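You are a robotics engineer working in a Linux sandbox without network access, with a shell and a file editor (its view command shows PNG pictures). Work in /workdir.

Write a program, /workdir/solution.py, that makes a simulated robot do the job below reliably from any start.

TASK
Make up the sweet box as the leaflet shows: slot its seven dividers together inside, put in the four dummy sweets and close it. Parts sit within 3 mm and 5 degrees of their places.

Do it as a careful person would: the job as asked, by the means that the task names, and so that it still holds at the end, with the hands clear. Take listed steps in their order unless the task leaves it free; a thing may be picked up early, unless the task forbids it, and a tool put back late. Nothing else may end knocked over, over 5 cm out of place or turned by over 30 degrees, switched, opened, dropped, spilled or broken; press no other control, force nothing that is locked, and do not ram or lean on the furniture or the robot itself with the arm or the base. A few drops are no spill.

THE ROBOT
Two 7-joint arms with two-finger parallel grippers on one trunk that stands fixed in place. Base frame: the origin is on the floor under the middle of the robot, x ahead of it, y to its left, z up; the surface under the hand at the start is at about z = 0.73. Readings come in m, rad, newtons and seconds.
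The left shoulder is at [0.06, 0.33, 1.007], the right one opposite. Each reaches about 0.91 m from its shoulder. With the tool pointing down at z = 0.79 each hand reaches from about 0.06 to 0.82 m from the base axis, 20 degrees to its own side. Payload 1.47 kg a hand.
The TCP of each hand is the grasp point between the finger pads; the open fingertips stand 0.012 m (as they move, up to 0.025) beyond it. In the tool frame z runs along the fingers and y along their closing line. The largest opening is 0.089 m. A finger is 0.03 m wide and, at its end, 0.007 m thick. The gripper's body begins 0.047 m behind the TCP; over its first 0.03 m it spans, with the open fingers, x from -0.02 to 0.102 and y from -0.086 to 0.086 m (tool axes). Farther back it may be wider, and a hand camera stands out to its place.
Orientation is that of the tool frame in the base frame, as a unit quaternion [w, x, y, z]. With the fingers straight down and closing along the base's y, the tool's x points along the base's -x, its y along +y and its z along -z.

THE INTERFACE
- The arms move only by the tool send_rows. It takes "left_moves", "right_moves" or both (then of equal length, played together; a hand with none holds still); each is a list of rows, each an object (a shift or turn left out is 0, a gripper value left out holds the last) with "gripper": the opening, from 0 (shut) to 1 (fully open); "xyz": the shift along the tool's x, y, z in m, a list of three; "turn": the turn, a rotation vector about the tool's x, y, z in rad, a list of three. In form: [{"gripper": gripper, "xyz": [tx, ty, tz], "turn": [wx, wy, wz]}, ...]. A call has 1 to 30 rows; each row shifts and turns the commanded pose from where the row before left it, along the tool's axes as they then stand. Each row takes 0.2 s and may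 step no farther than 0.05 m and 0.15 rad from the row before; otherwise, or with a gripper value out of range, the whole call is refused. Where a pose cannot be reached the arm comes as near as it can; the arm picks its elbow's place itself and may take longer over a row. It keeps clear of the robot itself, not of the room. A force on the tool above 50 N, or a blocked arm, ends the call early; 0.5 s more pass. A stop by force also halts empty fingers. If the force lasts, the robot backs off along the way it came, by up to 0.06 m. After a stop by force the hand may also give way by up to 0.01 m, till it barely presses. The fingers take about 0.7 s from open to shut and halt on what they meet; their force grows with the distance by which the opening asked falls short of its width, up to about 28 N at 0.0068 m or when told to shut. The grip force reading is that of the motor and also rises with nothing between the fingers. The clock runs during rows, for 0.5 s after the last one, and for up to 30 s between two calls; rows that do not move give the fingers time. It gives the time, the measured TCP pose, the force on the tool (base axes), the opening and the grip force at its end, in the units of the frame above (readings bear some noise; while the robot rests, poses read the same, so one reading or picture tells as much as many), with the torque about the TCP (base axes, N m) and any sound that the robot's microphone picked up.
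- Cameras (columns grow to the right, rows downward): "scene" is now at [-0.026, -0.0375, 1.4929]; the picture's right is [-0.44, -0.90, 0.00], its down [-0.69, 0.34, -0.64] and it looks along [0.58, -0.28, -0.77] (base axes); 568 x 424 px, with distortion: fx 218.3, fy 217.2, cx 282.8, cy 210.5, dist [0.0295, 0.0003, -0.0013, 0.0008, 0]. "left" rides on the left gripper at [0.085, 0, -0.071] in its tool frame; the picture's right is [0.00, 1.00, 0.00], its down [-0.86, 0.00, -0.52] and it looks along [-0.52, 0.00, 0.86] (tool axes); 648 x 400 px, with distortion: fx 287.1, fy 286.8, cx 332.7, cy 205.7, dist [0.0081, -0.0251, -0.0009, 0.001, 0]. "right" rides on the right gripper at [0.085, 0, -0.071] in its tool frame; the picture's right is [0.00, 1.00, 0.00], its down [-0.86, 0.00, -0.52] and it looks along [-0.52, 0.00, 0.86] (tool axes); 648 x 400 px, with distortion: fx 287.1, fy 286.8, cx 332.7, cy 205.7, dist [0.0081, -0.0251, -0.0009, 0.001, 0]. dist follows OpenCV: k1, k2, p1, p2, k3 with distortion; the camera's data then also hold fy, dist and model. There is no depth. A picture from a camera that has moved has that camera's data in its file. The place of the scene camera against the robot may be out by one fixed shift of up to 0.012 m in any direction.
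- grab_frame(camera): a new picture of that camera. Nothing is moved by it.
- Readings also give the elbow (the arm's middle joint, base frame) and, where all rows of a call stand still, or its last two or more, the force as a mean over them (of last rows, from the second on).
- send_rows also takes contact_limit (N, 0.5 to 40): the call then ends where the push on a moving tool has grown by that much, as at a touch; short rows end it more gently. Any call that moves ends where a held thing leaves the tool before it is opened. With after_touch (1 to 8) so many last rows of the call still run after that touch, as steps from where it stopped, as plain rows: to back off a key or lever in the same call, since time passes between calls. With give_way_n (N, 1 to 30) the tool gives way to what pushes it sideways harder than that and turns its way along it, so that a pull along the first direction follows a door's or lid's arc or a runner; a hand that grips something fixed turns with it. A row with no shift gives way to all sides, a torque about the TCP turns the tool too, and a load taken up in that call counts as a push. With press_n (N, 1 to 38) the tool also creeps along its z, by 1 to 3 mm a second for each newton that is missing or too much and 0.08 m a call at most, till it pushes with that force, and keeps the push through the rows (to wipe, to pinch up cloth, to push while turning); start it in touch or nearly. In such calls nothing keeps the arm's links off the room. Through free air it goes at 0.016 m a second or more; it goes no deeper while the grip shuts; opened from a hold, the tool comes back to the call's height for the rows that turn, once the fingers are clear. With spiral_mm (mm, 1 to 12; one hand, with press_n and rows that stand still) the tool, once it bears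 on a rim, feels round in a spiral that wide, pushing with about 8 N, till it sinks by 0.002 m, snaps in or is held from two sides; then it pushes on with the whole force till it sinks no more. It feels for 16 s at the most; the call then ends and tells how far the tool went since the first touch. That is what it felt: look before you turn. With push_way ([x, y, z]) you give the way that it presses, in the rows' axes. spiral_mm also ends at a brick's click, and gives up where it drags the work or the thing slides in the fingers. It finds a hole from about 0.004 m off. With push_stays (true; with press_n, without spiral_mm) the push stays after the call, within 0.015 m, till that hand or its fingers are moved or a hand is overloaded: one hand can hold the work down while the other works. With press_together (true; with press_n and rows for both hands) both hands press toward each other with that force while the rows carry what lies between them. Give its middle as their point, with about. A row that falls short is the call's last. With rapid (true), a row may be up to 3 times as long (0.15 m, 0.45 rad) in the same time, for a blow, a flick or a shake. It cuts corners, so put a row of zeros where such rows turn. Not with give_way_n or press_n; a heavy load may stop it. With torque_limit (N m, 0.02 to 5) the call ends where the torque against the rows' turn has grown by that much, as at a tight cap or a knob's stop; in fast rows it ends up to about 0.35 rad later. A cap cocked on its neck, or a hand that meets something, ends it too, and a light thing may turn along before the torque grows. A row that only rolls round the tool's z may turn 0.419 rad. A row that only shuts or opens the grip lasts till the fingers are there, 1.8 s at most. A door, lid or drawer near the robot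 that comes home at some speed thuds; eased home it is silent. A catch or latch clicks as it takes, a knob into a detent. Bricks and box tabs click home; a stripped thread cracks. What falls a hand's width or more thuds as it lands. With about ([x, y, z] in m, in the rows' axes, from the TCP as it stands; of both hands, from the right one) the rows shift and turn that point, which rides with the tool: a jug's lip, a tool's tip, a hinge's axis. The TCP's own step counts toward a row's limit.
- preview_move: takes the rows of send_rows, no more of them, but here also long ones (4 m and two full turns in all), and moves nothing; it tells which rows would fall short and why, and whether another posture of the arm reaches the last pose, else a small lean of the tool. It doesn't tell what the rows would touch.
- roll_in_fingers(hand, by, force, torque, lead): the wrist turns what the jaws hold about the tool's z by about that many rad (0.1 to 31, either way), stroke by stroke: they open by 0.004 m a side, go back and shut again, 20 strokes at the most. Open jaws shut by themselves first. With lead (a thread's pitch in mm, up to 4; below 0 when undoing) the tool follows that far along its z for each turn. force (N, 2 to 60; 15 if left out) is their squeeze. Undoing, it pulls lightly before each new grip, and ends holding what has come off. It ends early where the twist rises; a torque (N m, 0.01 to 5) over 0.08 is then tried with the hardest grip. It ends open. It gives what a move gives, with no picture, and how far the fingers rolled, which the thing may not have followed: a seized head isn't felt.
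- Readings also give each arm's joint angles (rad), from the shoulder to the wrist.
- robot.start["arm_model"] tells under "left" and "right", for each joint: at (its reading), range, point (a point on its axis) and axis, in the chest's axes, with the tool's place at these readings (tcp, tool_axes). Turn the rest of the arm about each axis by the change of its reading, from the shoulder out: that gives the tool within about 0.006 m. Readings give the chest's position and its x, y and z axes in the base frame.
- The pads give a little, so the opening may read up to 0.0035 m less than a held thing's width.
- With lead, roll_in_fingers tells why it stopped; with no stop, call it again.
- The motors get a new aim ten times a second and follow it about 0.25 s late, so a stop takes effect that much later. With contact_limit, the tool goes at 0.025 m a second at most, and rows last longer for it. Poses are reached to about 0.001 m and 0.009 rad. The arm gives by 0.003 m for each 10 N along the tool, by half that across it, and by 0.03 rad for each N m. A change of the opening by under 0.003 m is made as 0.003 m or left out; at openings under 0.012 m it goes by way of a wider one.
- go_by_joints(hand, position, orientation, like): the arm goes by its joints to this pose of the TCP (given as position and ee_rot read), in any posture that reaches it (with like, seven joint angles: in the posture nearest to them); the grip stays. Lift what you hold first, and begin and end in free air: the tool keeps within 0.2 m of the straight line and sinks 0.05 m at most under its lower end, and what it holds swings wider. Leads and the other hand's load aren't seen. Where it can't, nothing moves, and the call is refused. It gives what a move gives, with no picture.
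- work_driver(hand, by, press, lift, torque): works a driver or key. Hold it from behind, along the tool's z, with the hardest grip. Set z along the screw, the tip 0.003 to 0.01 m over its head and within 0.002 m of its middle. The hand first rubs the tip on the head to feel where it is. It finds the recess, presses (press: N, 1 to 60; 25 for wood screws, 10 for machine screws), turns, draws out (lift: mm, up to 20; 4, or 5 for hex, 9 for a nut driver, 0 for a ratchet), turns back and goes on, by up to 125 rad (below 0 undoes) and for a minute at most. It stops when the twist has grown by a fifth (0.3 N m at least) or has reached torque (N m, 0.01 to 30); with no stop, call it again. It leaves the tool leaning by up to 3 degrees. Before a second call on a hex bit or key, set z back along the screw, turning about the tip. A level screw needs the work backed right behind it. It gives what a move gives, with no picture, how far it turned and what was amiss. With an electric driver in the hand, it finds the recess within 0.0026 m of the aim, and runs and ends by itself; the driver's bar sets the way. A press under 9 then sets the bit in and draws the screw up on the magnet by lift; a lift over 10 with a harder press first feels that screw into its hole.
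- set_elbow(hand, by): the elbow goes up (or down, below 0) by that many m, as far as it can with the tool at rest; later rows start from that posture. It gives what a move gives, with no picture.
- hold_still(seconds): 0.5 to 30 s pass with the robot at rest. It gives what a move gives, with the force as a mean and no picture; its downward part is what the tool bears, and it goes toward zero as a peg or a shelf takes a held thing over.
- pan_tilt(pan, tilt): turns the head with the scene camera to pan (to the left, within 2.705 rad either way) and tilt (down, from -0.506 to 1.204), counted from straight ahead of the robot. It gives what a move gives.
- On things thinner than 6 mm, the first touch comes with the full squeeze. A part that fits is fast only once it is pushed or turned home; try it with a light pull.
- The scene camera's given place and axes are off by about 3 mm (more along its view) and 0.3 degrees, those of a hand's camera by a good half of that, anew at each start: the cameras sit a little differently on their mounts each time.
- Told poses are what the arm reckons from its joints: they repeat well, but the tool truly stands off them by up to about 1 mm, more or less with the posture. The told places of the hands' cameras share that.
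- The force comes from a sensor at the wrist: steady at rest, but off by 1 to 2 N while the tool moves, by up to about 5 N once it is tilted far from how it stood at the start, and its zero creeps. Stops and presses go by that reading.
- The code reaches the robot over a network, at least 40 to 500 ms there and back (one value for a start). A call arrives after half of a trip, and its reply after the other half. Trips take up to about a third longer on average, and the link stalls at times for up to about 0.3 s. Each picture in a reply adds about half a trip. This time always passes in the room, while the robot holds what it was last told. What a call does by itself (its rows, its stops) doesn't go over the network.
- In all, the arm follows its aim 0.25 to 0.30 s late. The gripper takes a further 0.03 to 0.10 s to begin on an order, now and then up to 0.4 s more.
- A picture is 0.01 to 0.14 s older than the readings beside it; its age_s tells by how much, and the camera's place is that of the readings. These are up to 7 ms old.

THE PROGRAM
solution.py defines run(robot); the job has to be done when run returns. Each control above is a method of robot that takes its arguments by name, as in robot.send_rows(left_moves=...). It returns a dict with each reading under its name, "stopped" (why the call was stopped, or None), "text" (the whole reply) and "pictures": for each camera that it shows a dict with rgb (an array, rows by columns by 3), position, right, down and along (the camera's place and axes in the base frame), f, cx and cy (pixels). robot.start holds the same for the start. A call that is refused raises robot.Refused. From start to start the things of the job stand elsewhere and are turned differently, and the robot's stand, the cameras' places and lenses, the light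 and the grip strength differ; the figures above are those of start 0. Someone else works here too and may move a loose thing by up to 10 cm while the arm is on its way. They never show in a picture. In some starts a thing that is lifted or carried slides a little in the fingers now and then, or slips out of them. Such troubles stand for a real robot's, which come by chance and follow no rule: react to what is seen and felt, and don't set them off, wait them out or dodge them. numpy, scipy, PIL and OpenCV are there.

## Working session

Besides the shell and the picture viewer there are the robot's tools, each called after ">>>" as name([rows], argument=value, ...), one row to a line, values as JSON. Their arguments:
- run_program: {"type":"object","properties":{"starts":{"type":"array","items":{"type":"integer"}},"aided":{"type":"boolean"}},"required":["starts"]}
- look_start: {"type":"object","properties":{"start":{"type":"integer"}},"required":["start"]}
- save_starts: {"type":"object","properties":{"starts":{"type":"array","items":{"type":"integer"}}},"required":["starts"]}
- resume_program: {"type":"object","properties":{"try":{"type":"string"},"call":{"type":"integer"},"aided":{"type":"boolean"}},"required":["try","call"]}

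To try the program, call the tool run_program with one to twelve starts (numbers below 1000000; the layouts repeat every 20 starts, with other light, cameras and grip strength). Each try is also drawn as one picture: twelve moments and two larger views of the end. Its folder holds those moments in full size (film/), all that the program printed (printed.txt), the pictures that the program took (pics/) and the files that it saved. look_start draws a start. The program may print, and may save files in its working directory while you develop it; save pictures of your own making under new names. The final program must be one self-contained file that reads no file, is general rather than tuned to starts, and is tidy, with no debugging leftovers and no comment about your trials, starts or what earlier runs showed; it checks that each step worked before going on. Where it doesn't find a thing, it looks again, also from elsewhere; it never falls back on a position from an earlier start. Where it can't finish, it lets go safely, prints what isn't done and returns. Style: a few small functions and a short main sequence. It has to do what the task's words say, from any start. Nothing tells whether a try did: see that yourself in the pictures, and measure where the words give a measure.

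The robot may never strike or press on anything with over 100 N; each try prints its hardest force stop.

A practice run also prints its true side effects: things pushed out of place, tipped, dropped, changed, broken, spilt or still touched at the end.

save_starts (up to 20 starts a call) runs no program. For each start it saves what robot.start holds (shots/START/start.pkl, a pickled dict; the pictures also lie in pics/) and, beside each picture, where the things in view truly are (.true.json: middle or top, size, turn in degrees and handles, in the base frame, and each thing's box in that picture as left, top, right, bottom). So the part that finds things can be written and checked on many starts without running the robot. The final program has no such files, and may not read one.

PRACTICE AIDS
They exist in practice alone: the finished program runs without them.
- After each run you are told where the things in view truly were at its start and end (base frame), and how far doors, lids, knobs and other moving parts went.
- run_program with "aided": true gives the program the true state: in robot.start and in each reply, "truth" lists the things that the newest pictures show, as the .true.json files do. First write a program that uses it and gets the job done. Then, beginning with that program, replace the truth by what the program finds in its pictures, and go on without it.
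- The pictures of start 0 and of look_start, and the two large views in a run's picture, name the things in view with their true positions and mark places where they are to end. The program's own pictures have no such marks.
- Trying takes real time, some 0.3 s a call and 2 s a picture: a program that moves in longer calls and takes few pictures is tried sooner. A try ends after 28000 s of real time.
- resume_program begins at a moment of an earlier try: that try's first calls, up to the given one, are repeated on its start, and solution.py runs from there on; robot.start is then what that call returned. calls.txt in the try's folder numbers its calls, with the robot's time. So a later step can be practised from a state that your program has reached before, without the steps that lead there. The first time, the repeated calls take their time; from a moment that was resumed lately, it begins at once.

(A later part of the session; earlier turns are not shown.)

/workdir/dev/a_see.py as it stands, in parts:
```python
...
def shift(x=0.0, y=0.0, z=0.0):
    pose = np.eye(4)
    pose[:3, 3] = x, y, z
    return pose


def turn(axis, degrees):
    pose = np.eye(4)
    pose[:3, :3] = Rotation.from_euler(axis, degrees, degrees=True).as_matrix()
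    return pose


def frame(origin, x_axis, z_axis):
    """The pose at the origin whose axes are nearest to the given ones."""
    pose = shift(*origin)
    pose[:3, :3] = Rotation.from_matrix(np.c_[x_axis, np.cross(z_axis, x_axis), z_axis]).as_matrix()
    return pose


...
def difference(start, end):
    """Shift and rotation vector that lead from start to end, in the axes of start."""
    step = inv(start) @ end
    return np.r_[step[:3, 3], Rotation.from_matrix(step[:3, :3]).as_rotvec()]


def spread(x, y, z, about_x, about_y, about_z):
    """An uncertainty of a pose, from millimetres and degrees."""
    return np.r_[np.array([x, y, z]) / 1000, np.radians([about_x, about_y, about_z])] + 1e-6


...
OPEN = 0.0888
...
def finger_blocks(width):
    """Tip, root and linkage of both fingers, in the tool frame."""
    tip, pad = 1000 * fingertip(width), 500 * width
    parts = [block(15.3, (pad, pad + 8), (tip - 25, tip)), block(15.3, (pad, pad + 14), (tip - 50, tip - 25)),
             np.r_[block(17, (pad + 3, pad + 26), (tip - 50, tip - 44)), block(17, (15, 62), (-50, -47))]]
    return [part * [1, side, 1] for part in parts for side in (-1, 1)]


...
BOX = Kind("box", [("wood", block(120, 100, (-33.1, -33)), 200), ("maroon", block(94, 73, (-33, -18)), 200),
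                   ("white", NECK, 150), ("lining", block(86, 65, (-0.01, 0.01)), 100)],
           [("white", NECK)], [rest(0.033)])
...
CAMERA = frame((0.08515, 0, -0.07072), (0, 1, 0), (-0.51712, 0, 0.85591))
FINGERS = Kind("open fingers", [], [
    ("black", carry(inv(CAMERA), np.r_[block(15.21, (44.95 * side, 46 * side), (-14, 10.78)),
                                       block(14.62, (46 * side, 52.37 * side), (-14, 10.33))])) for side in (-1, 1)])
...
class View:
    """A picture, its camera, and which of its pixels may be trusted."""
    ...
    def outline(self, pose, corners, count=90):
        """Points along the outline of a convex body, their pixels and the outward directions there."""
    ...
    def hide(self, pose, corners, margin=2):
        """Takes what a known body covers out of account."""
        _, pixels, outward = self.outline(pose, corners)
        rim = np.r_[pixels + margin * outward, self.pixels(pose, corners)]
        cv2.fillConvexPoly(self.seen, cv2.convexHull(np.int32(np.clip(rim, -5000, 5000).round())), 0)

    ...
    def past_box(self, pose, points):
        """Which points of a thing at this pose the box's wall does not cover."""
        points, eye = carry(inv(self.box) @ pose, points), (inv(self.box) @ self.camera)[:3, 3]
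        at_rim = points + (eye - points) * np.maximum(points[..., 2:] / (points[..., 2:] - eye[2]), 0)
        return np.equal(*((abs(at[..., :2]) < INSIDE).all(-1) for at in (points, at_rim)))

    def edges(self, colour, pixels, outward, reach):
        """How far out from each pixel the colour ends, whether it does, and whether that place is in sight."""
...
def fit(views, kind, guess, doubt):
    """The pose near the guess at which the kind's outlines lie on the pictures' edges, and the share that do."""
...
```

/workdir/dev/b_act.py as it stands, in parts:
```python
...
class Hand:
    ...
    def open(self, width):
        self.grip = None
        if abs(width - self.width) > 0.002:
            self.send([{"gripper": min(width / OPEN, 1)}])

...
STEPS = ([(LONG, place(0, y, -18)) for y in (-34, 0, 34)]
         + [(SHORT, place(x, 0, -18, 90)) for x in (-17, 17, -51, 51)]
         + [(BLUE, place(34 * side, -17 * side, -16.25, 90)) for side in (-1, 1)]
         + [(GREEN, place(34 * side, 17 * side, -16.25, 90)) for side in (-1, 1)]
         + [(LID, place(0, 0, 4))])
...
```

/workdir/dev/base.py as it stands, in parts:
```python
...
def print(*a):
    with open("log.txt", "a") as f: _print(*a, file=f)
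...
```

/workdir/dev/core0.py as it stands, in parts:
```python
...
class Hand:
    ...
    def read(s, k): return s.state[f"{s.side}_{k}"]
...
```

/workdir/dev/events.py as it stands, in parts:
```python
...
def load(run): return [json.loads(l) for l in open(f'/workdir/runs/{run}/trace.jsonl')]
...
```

View /workdir/view/ra.png

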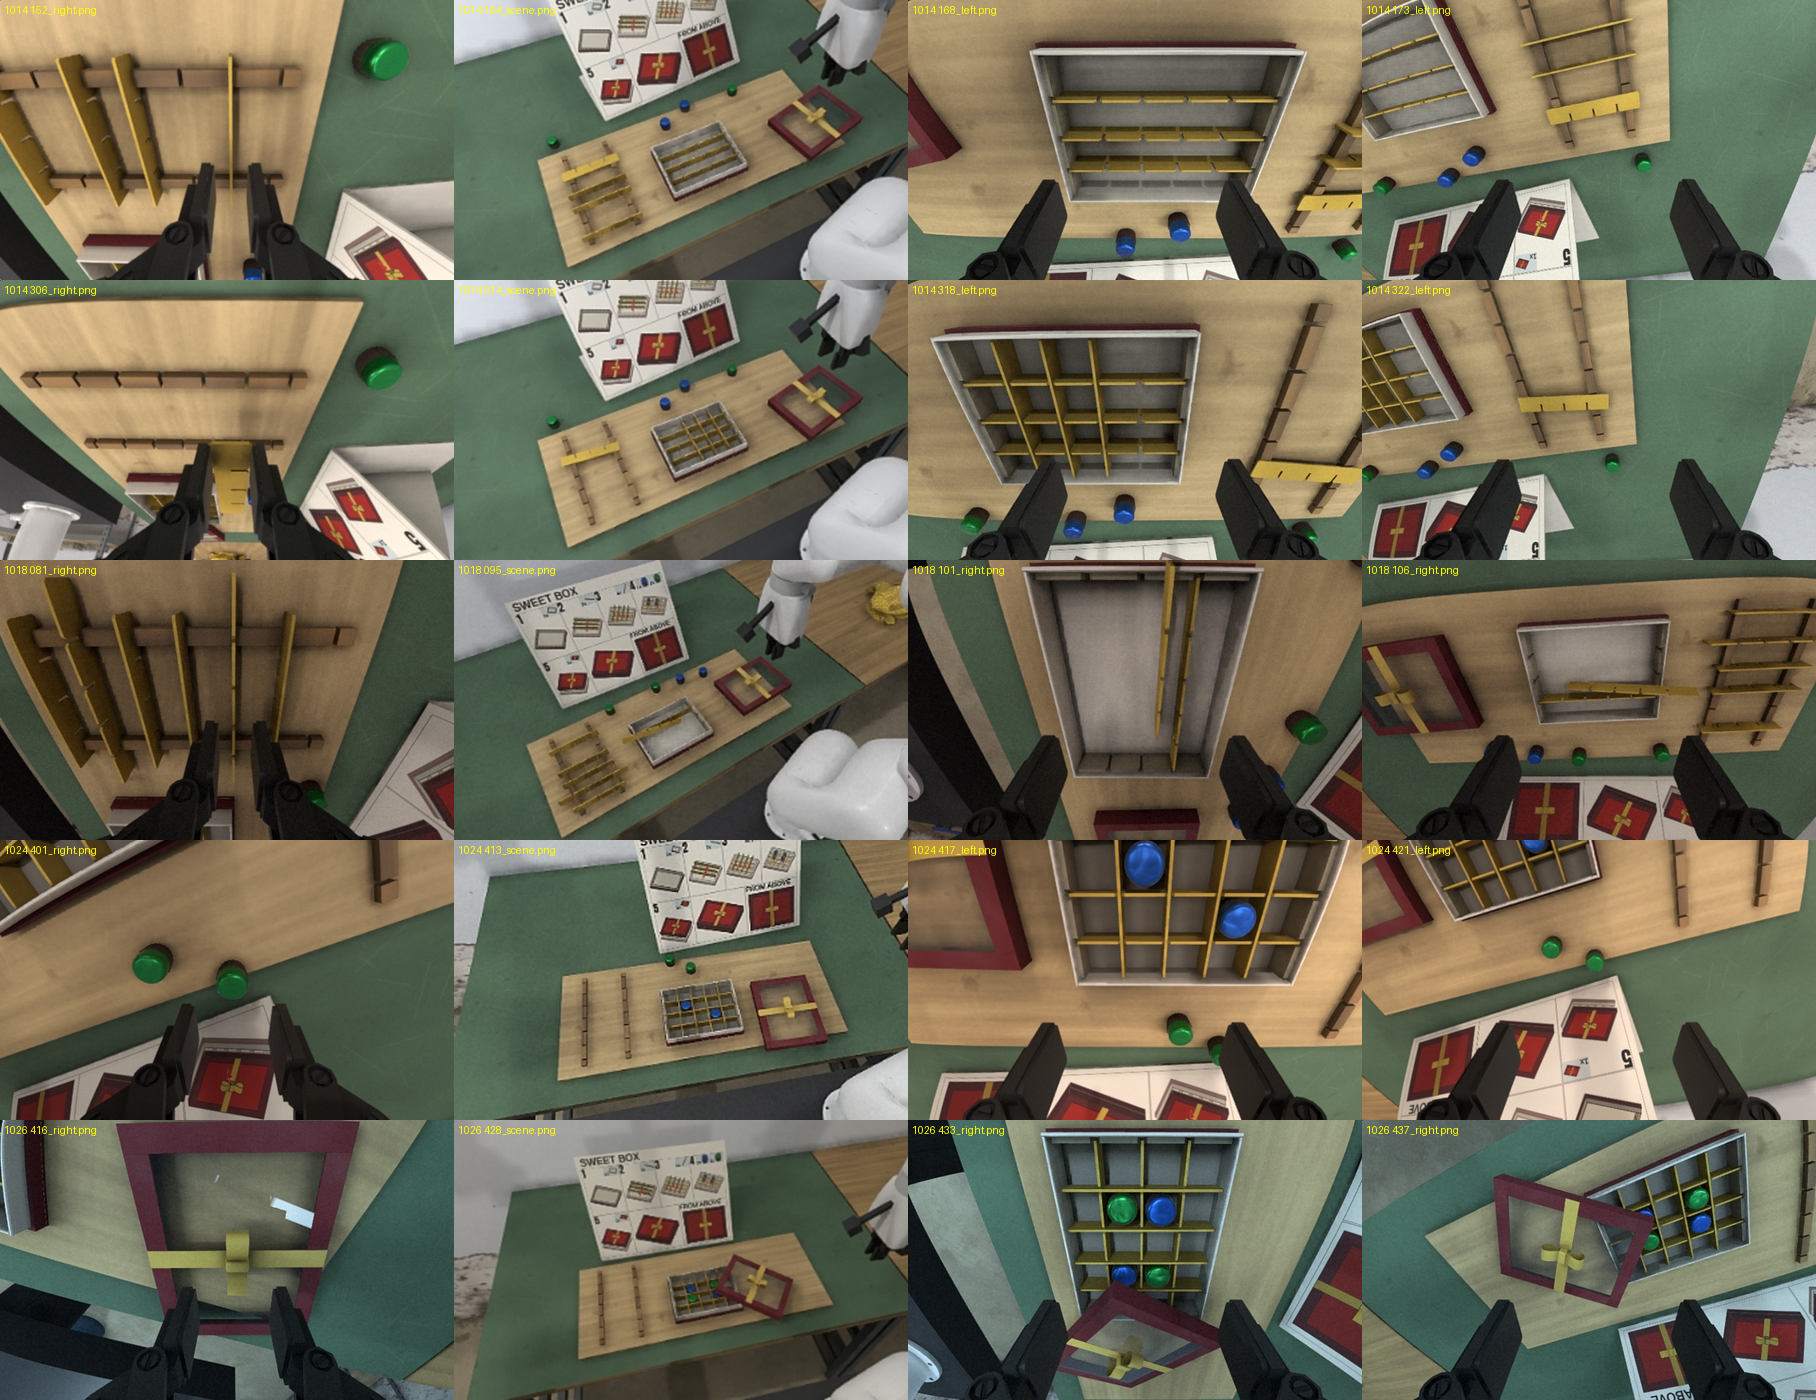

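View /workdir/view/rb.png

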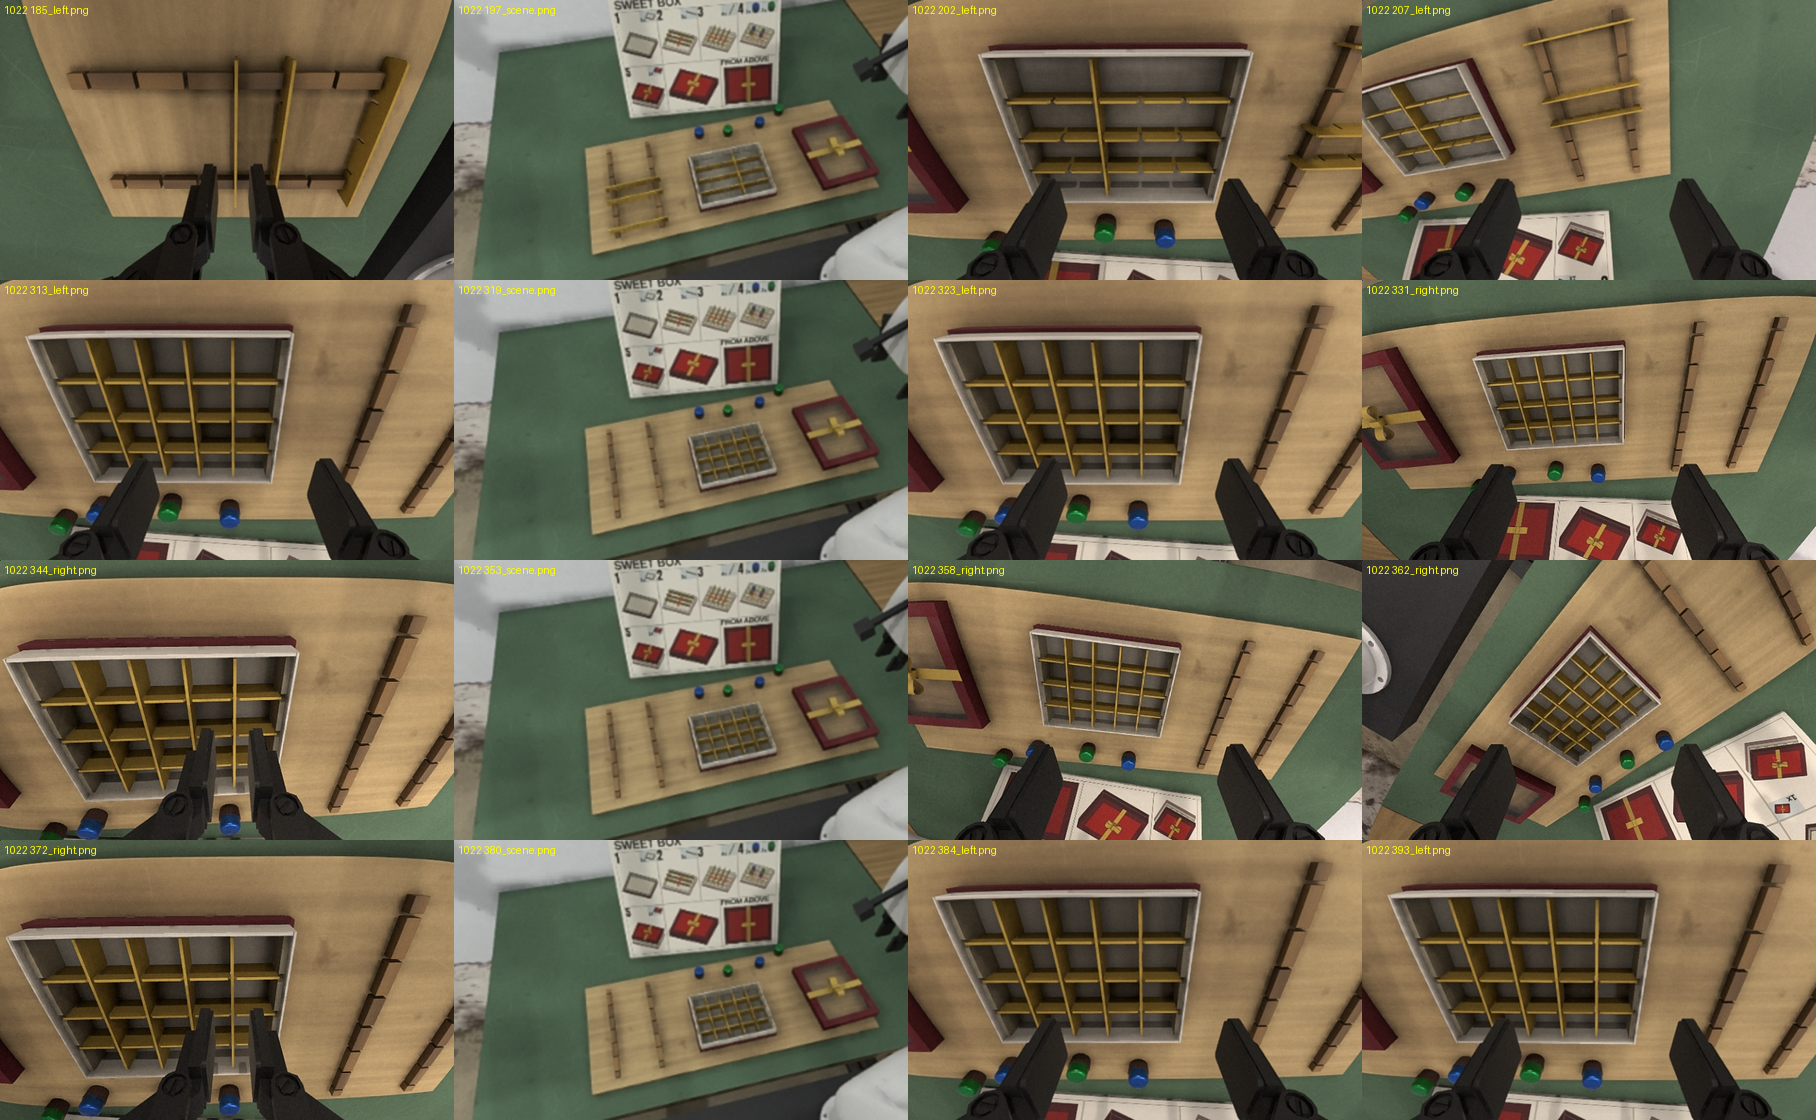

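View /workdir/view/rc.png

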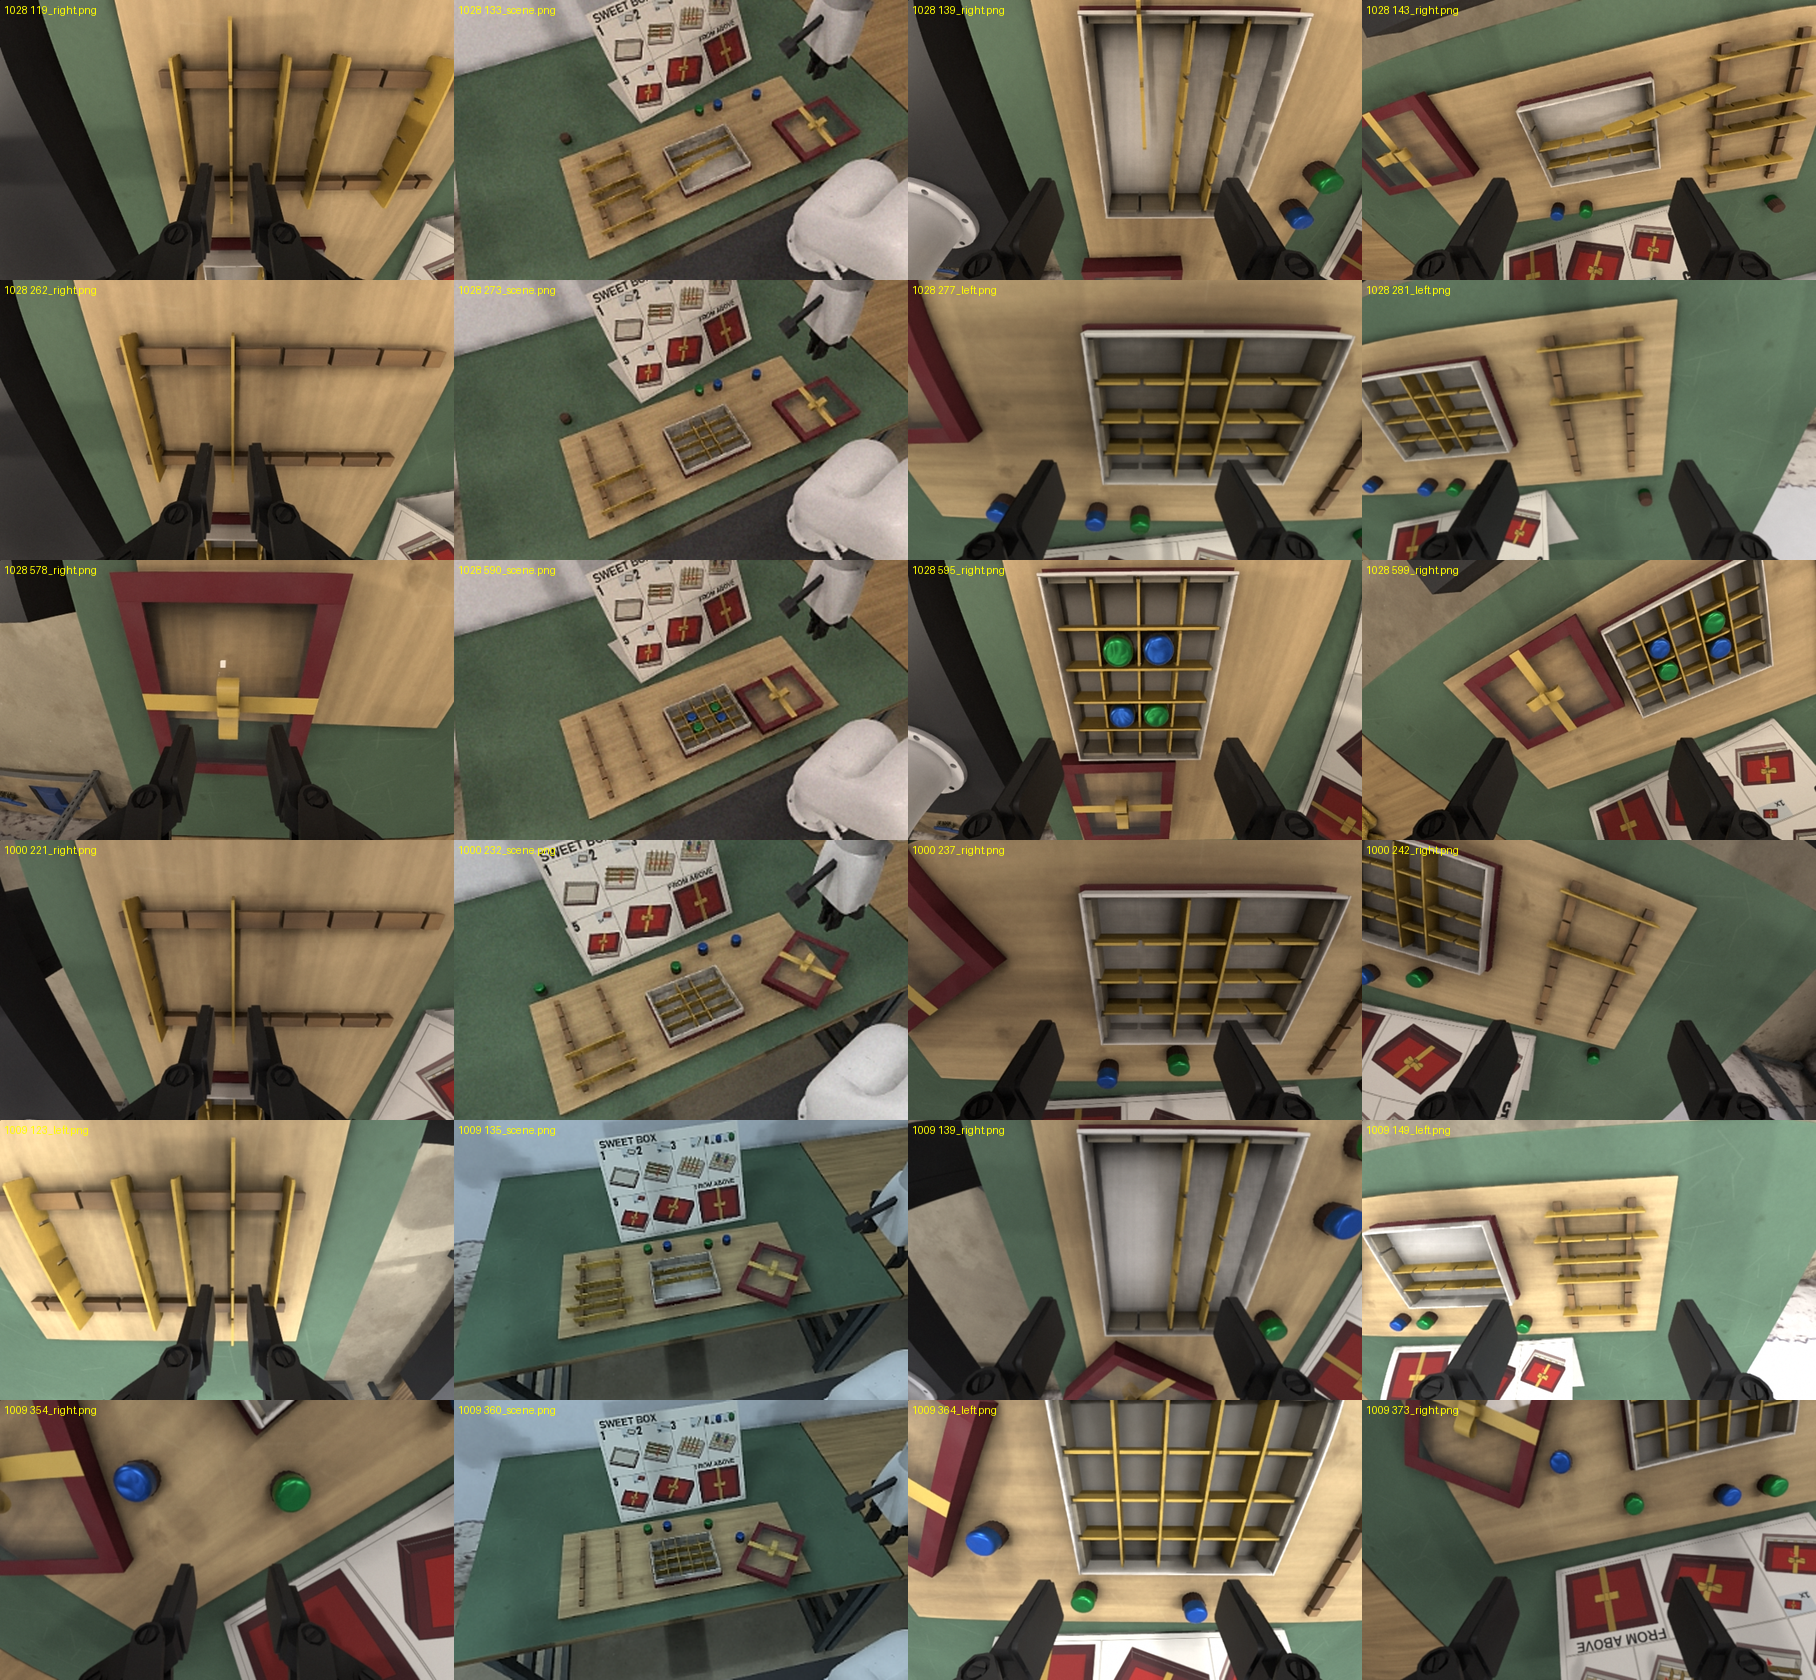

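```bash
cd /workdir; ls runs/048_start1022/pics | grep png | tr '\n' ' '; cat runs/048_start1022/pics/313_left.json; echo; cat dev/dbg.py; cat dev/t28.py; cat dev/ed.py
```

```text
000_left.png 000_right.png 000_scene.png 003_scene.png 008_left.png 010_left.png 019_right.png 021_right.png 030_left.png 035_left.png 039_left.png 045_left.png 056_left.png 076_left.png 082_left.png 093_left.png 110_left.png 116_left.png 127_left.png 144_left.png 149_left.png 160_left.png 179_left.png 185_left.png 197_scene.png 202_left.png 207_left.png 211_left.png 215_left.png 221_left.png 231_left.png 247_left.png 252_left.png 262_left.png 280_left.png 286_left.png 295_left.png 313_left.png 319_scene.png 323_left.png 331_right.png 335_right.png 339_right.png 344_right.png 353_scene.png 358_right.png 362_right.png 366_right.png 372_right.png 380_scene.png 384_left.png 393_left.png 402_right.png 406_right.png 410_right.png 415_right.png 419_right.png 423_right.png 428_right.png 438_right.png 456_right.png 462_right.png 471_right.png 482_right.png 488_right.png 497_right.png 510_right.png 516_right.png 525_right.png 536_right.png 540_right.png 546_right.png 555_right.png 566_right.png {"position": [0.276, -0.1041, 0.9134], "right": [0.0006, 1.0, -0.0035], "down": [0.8562, 0.0013, 0.5167], "along": [0.5167, -0.0033, -0.8562], "f": 287.1, "cx": 332.7, "cy": 205.7, "fy": 286.8, "dist": [0.0081, -0.0251, -0.0009, 0.001, 0], "model": "radial", "age_s": 0.101}
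import pickle, numpy as np, cv2, json, time
np.set_printoptions(suppress=True, linewidth=170, precision=4)
def loadp(f): return pickle.load(open(f,'rb'))
def save(name,im): cv2.imwrite('/workdir/view/'+name+'.png',np.clip(im,0,255).astype(np.uint8)[...,::-1])
def truth0(s): return json.load(open(f'/workdir/shots/{s%20}/pics/000_scene.true.json'))['things']
def draw(im, view, pose, kind, col=(0,255,255), sc=1):
    for _, c in kind.outlines:
        _, px, _ = view.outline(pose, c)
        for p in px:
            if abs(p).max()<5000: cv2.circle(im, tuple(((p+.5)*sc-.5).round().astype(int)), 0 if sc==1 else 1, col, -1)
def tile(ims, cols):
    h=max(i.shape[0] for i in ims); w=max(i.shape[1] for i in ims)
    ims=[np.pad(i,((0,h-i.shape[0]),(0,w-i.shape[1]),(0,0))) for i in ims]
    while len(ims)%cols: ims.append(ims[0]*0)
    return np.vstack([np.hstack(ims[i:i+cols]) for i in range(0,len(ims),cols)])
PAL={'gold':(255,220,0),'maroon':(200,0,60),'white':(255,255,255),'wood':(120,90,60),'table':(0,70,40),'blue':(0,80,255),'green':(0,255,0),'brown':(255,120,255)}
def classes(v):
    im=sum(v.maps[k][...,None]*np.array(c) for k,c in PAL.items())
    return np.clip(im,0,255)*(0.4+0.6*v.seen[...,None])+(1-v.seen[...,None])*[0,40,60]
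from a_see import *
def side_of(d): return min(('left','right'),key=lambda h: norm(np.array(d['read'][h+'_position'])-d['pic']['position']))
def mkview(d, C=np.eye(4), mask=True):
    v=View(d['pic'],C)
    if mask:
        for b in finger_blocks(d['read'][side_of(d)+'_gripper_width']): v.hide(v.told@inv(CAMERA),b)
    return v
def calib(d):
    v=View(d['pic']); p,q=fit([v],FINGERS,v.told,spread(2,2,3,.2,.2,.2)); return inv(p)@v.told,q
def ypr(P): return Rotation.from_matrix(P[:3,:3]).as_euler('ZYX',degrees=True).round(1)
def near(T,name,p):
    c=[t for t in T if name in t['name']]; return min(c,key=lambda t:norm(np.array(t['centre'])[:2]-p[:2]))
import glob
def runpics(run):
    r=glob.glob(f'/workdir/runs/{run}*')[0]; return r,sorted(int(f[-8:-4]) for f in glob.glob(r+'/p[0-9]*.pkl'))
_cal={}
def rview(run,n,mask=True):
    r,ns=runpics(run); d=loadp(f'{r}/p{n:04d}.pkl')
    if d['pic']['rgb'].shape[1]<600: return View(d['pic']),d
    h=side_of(d)
    if (r,h) not in _cal:
        for k in ns:
            e=loadp(f'{r}/p{k:04d}.pkl')
            if e['pic']['rgb'].shape[1]>600 and side_of(e)==h: _cal[r,h]=calib(e)[0],View(e['pic']).gains; break
    v=View(d['pic'],*_cal[r,h]); v.tool=v.told@inv(CAMERA)
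    if mask:
        for b in finger_blocks(d['read'][h+'_gripper_width']): v.hide(v.tool,b)
    return v,d
def zoom(v,c,r,sc,things=()):
    im=cv2.resize(v.rgb*1.4,None,fx=sc,fy=sc,interpolation=cv2.INTER_CUBIC)
    for P,k in things: draw(im,v,P,k,sc=sc)
    c=np.int32(c); return im[max(0,(c[1]-r)*sc):(c[1]+r)*sc,max(0,(c[0]-r)*sc):(c[0]+r)*sc]
from dbg import *
import re,os,sys
K={'blue':BLUE,'green':GREEN,'long':LONG,'short':SHORT,'lid':LID}
r=glob.glob('/workdir/runs/'+sys.argv[1]+'*')[0]; ims=[]
for l in open(r+'/log.txt'):
    m=re.match(r'(\d+)\s+fit (?:%s) (blue|green|long|short|lid).*? q(\S+) \[(.*?)\] \[(.*?)\]'%sys.argv[2],l)
    if not m or not int(sys.argv[3])<=int(m[1])<=int(sys.argv[4]): continue
    v,d=rview(os.path.basename(r),int(m[1]))
    P=shift(*map(float,m[4].split())); P[:3,:3]=Rotation.from_euler('ZYX',list(map(float,m[5].split())),degrees=True).as_matrix()
    R=int(sys.argv[5]) if len(sys.argv)>5 else 64
    ims.append(zoom(v,np.clip(v.pixels(P,np.zeros((1,3)))[0],R,(648-R,400-R)),R,max(1,192//R),[(P,K[m[2]])]))
save('a',tile(ims,4))
import sys
class F:
    def __init__(s,p): s.p=p; s.s=open(p).read()
    def rep(s,a,b):
        assert s.s.count(a)==1,(s.s.count(a),a); s.s=s.s.replace(a,b); s.save()
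    def between(s,a,b,new):
        assert s.s.count(a)==1,(s.s.count(a),a); i=s.s.index(a); j=s.s.index(b,i+1); s.s=s.s[:i]+new+s.s[j:]; s.save()
    def save(s): open(s.p,'w').write(s.s)
A,B,C=F('a_see.py'),F('b_act.py'),F('c_dev.py')
```

```bash
cd /workdir/dev; cat > replay.py <<'E'
"""Replays the program's perception on the pictures of a plain run."""
import sys, json, glob, os, importlib, numpy as np, cv2
from PIL import Image
np.set_printoptions(suppress=True, linewidth=170, precision=4)
exec(open('/workdir/dev/a_see.py').read()+open('/workdir/dev/b_act.py').read())
def pic(run,name):
    f=f'/workdir/runs/{run}/pics/{name}'; d=json.load(open(f+'.json')); d['rgb']=np.array(Image.open(f+'.png').convert('RGB')); return d
def names(run,side): return [os.path.basename(f)[:-4] for f in sorted(glob.glob(f'/workdir/runs/{run}/pics/*_{side}.png'))]
_c={}
def cal(run,side):
    if (run,side) not in _c:
        v=View(pic(run,names(run,side)[1])); p,q=fit([v],FINGERS,v.told,spread(2,2,3,.2,.2,.2)); _c[run,side]=inv(p)@v.told,v.gains
    return _c[run,side]
def look(run,name,width=OPEN):
    v=View(pic(run,name),*cal(run,name[4:])); v.tool=v.told@inv(CAMERA)
    for b in finger_blocks(width): v.hide(v.tool,b)
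    return v
def save(name,im): cv2.imwrite('/workdir/view/'+name+'.png',np.clip(im,0,255).astype(np.uint8)[...,::-1])
E
cat > t32.py <<'E'
from replay import *
run='048_start1022'; ims=[]
for name,k in (('179_left',3),('247_left',4),('280_left',5),('313_left',6),('323_left',6),('384_left',6),('393_left',6)):
    v=look(run,name); box=shift(.3637,-.155,.772)@turn('z',90)
    box,q=fit([v],BOX,box,spread(4,4,1,.15,.15,2)); box=frame(box[:3,3],(*box[:2,0],0),Z); v.box=box
    for o,at in STEPS[:k]: v.hide(box@at,o.corners,0)
    kind,at=STEPS[k]
    pose,share=fit([v],kind,box@at,spread(2,2,1,2,2,2)); d=difference(box@at,pose)
    print(name,'box',box[:3,3],round(q,2),'share %.2f'%share,(d[:3]*1e3).round(1),np.degrees(d[3:]).round(1))
    sc=4; im=cv2.resize(v.rgb*1.5*(0.6+0.4*v.seen[...,None]),None,fx=sc,fy=sc,interpolation=cv2.INTER_CUBIC)
    pts,px,out=v.outline(pose,kind.corners); off,edge,seen=v.edges('gold',px,out,2); pb=v.past_box(pose,pts)
    for p,o,e,s,b in zip(px,off,edge,seen,pb):
        cv2.circle(im,tuple(((p+.5)*sc-.5).round().astype(int)),2,(0,255,0) if e&s&b&(abs(o)<1.5) else (255,0,0) if s&b else (0,0,255),-1)
    ims.append(im[60*sc:310*sc,305*sc:365*sc])
save('a',np.hstack(ims))
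E
python t32.py
```

```text
179_left box [ 0.3617 -0.1558  0.772 ] 0.99 share 0.72 [0.4 0.4 0. ] [-0.1 -0.5  0.3]
247_left box [ 0.3618 -0.1554  0.7717] 1.0 share 0.84 [0.4 0.1 0. ] [-0.  -0.4 -0. ]
280_left box [ 0.3621 -0.1554  0.7719] 1.0 share 0.64 [ 0.5 -0.2 -0. ] [ 0.  -0.6  0.3]
313_left box [ 0.3615 -0.1556  0.7718] 1.0 share 0.51 [ 0.4 -0.2 -0. ] [ 0.1 -0.4  0.2]
323_left box [ 0.3617 -0.1557  0.7719] 1.0 share 0.51 [ 0.3 -0.2 -0. ] [ 0.  -0.3  0.1]
384_left box [ 0.3618 -0.1557  0.7719] 1.0 share 0.70 [ 0.2 -0.1  0. ] [ 0.  -0.3  0.4]
393_left box [ 0.3618 -0.1554  0.7717] 1.0 share 0.98 [ 0.5  0.3 -0.1] [ 2.4 -0.2 -0.1]
```

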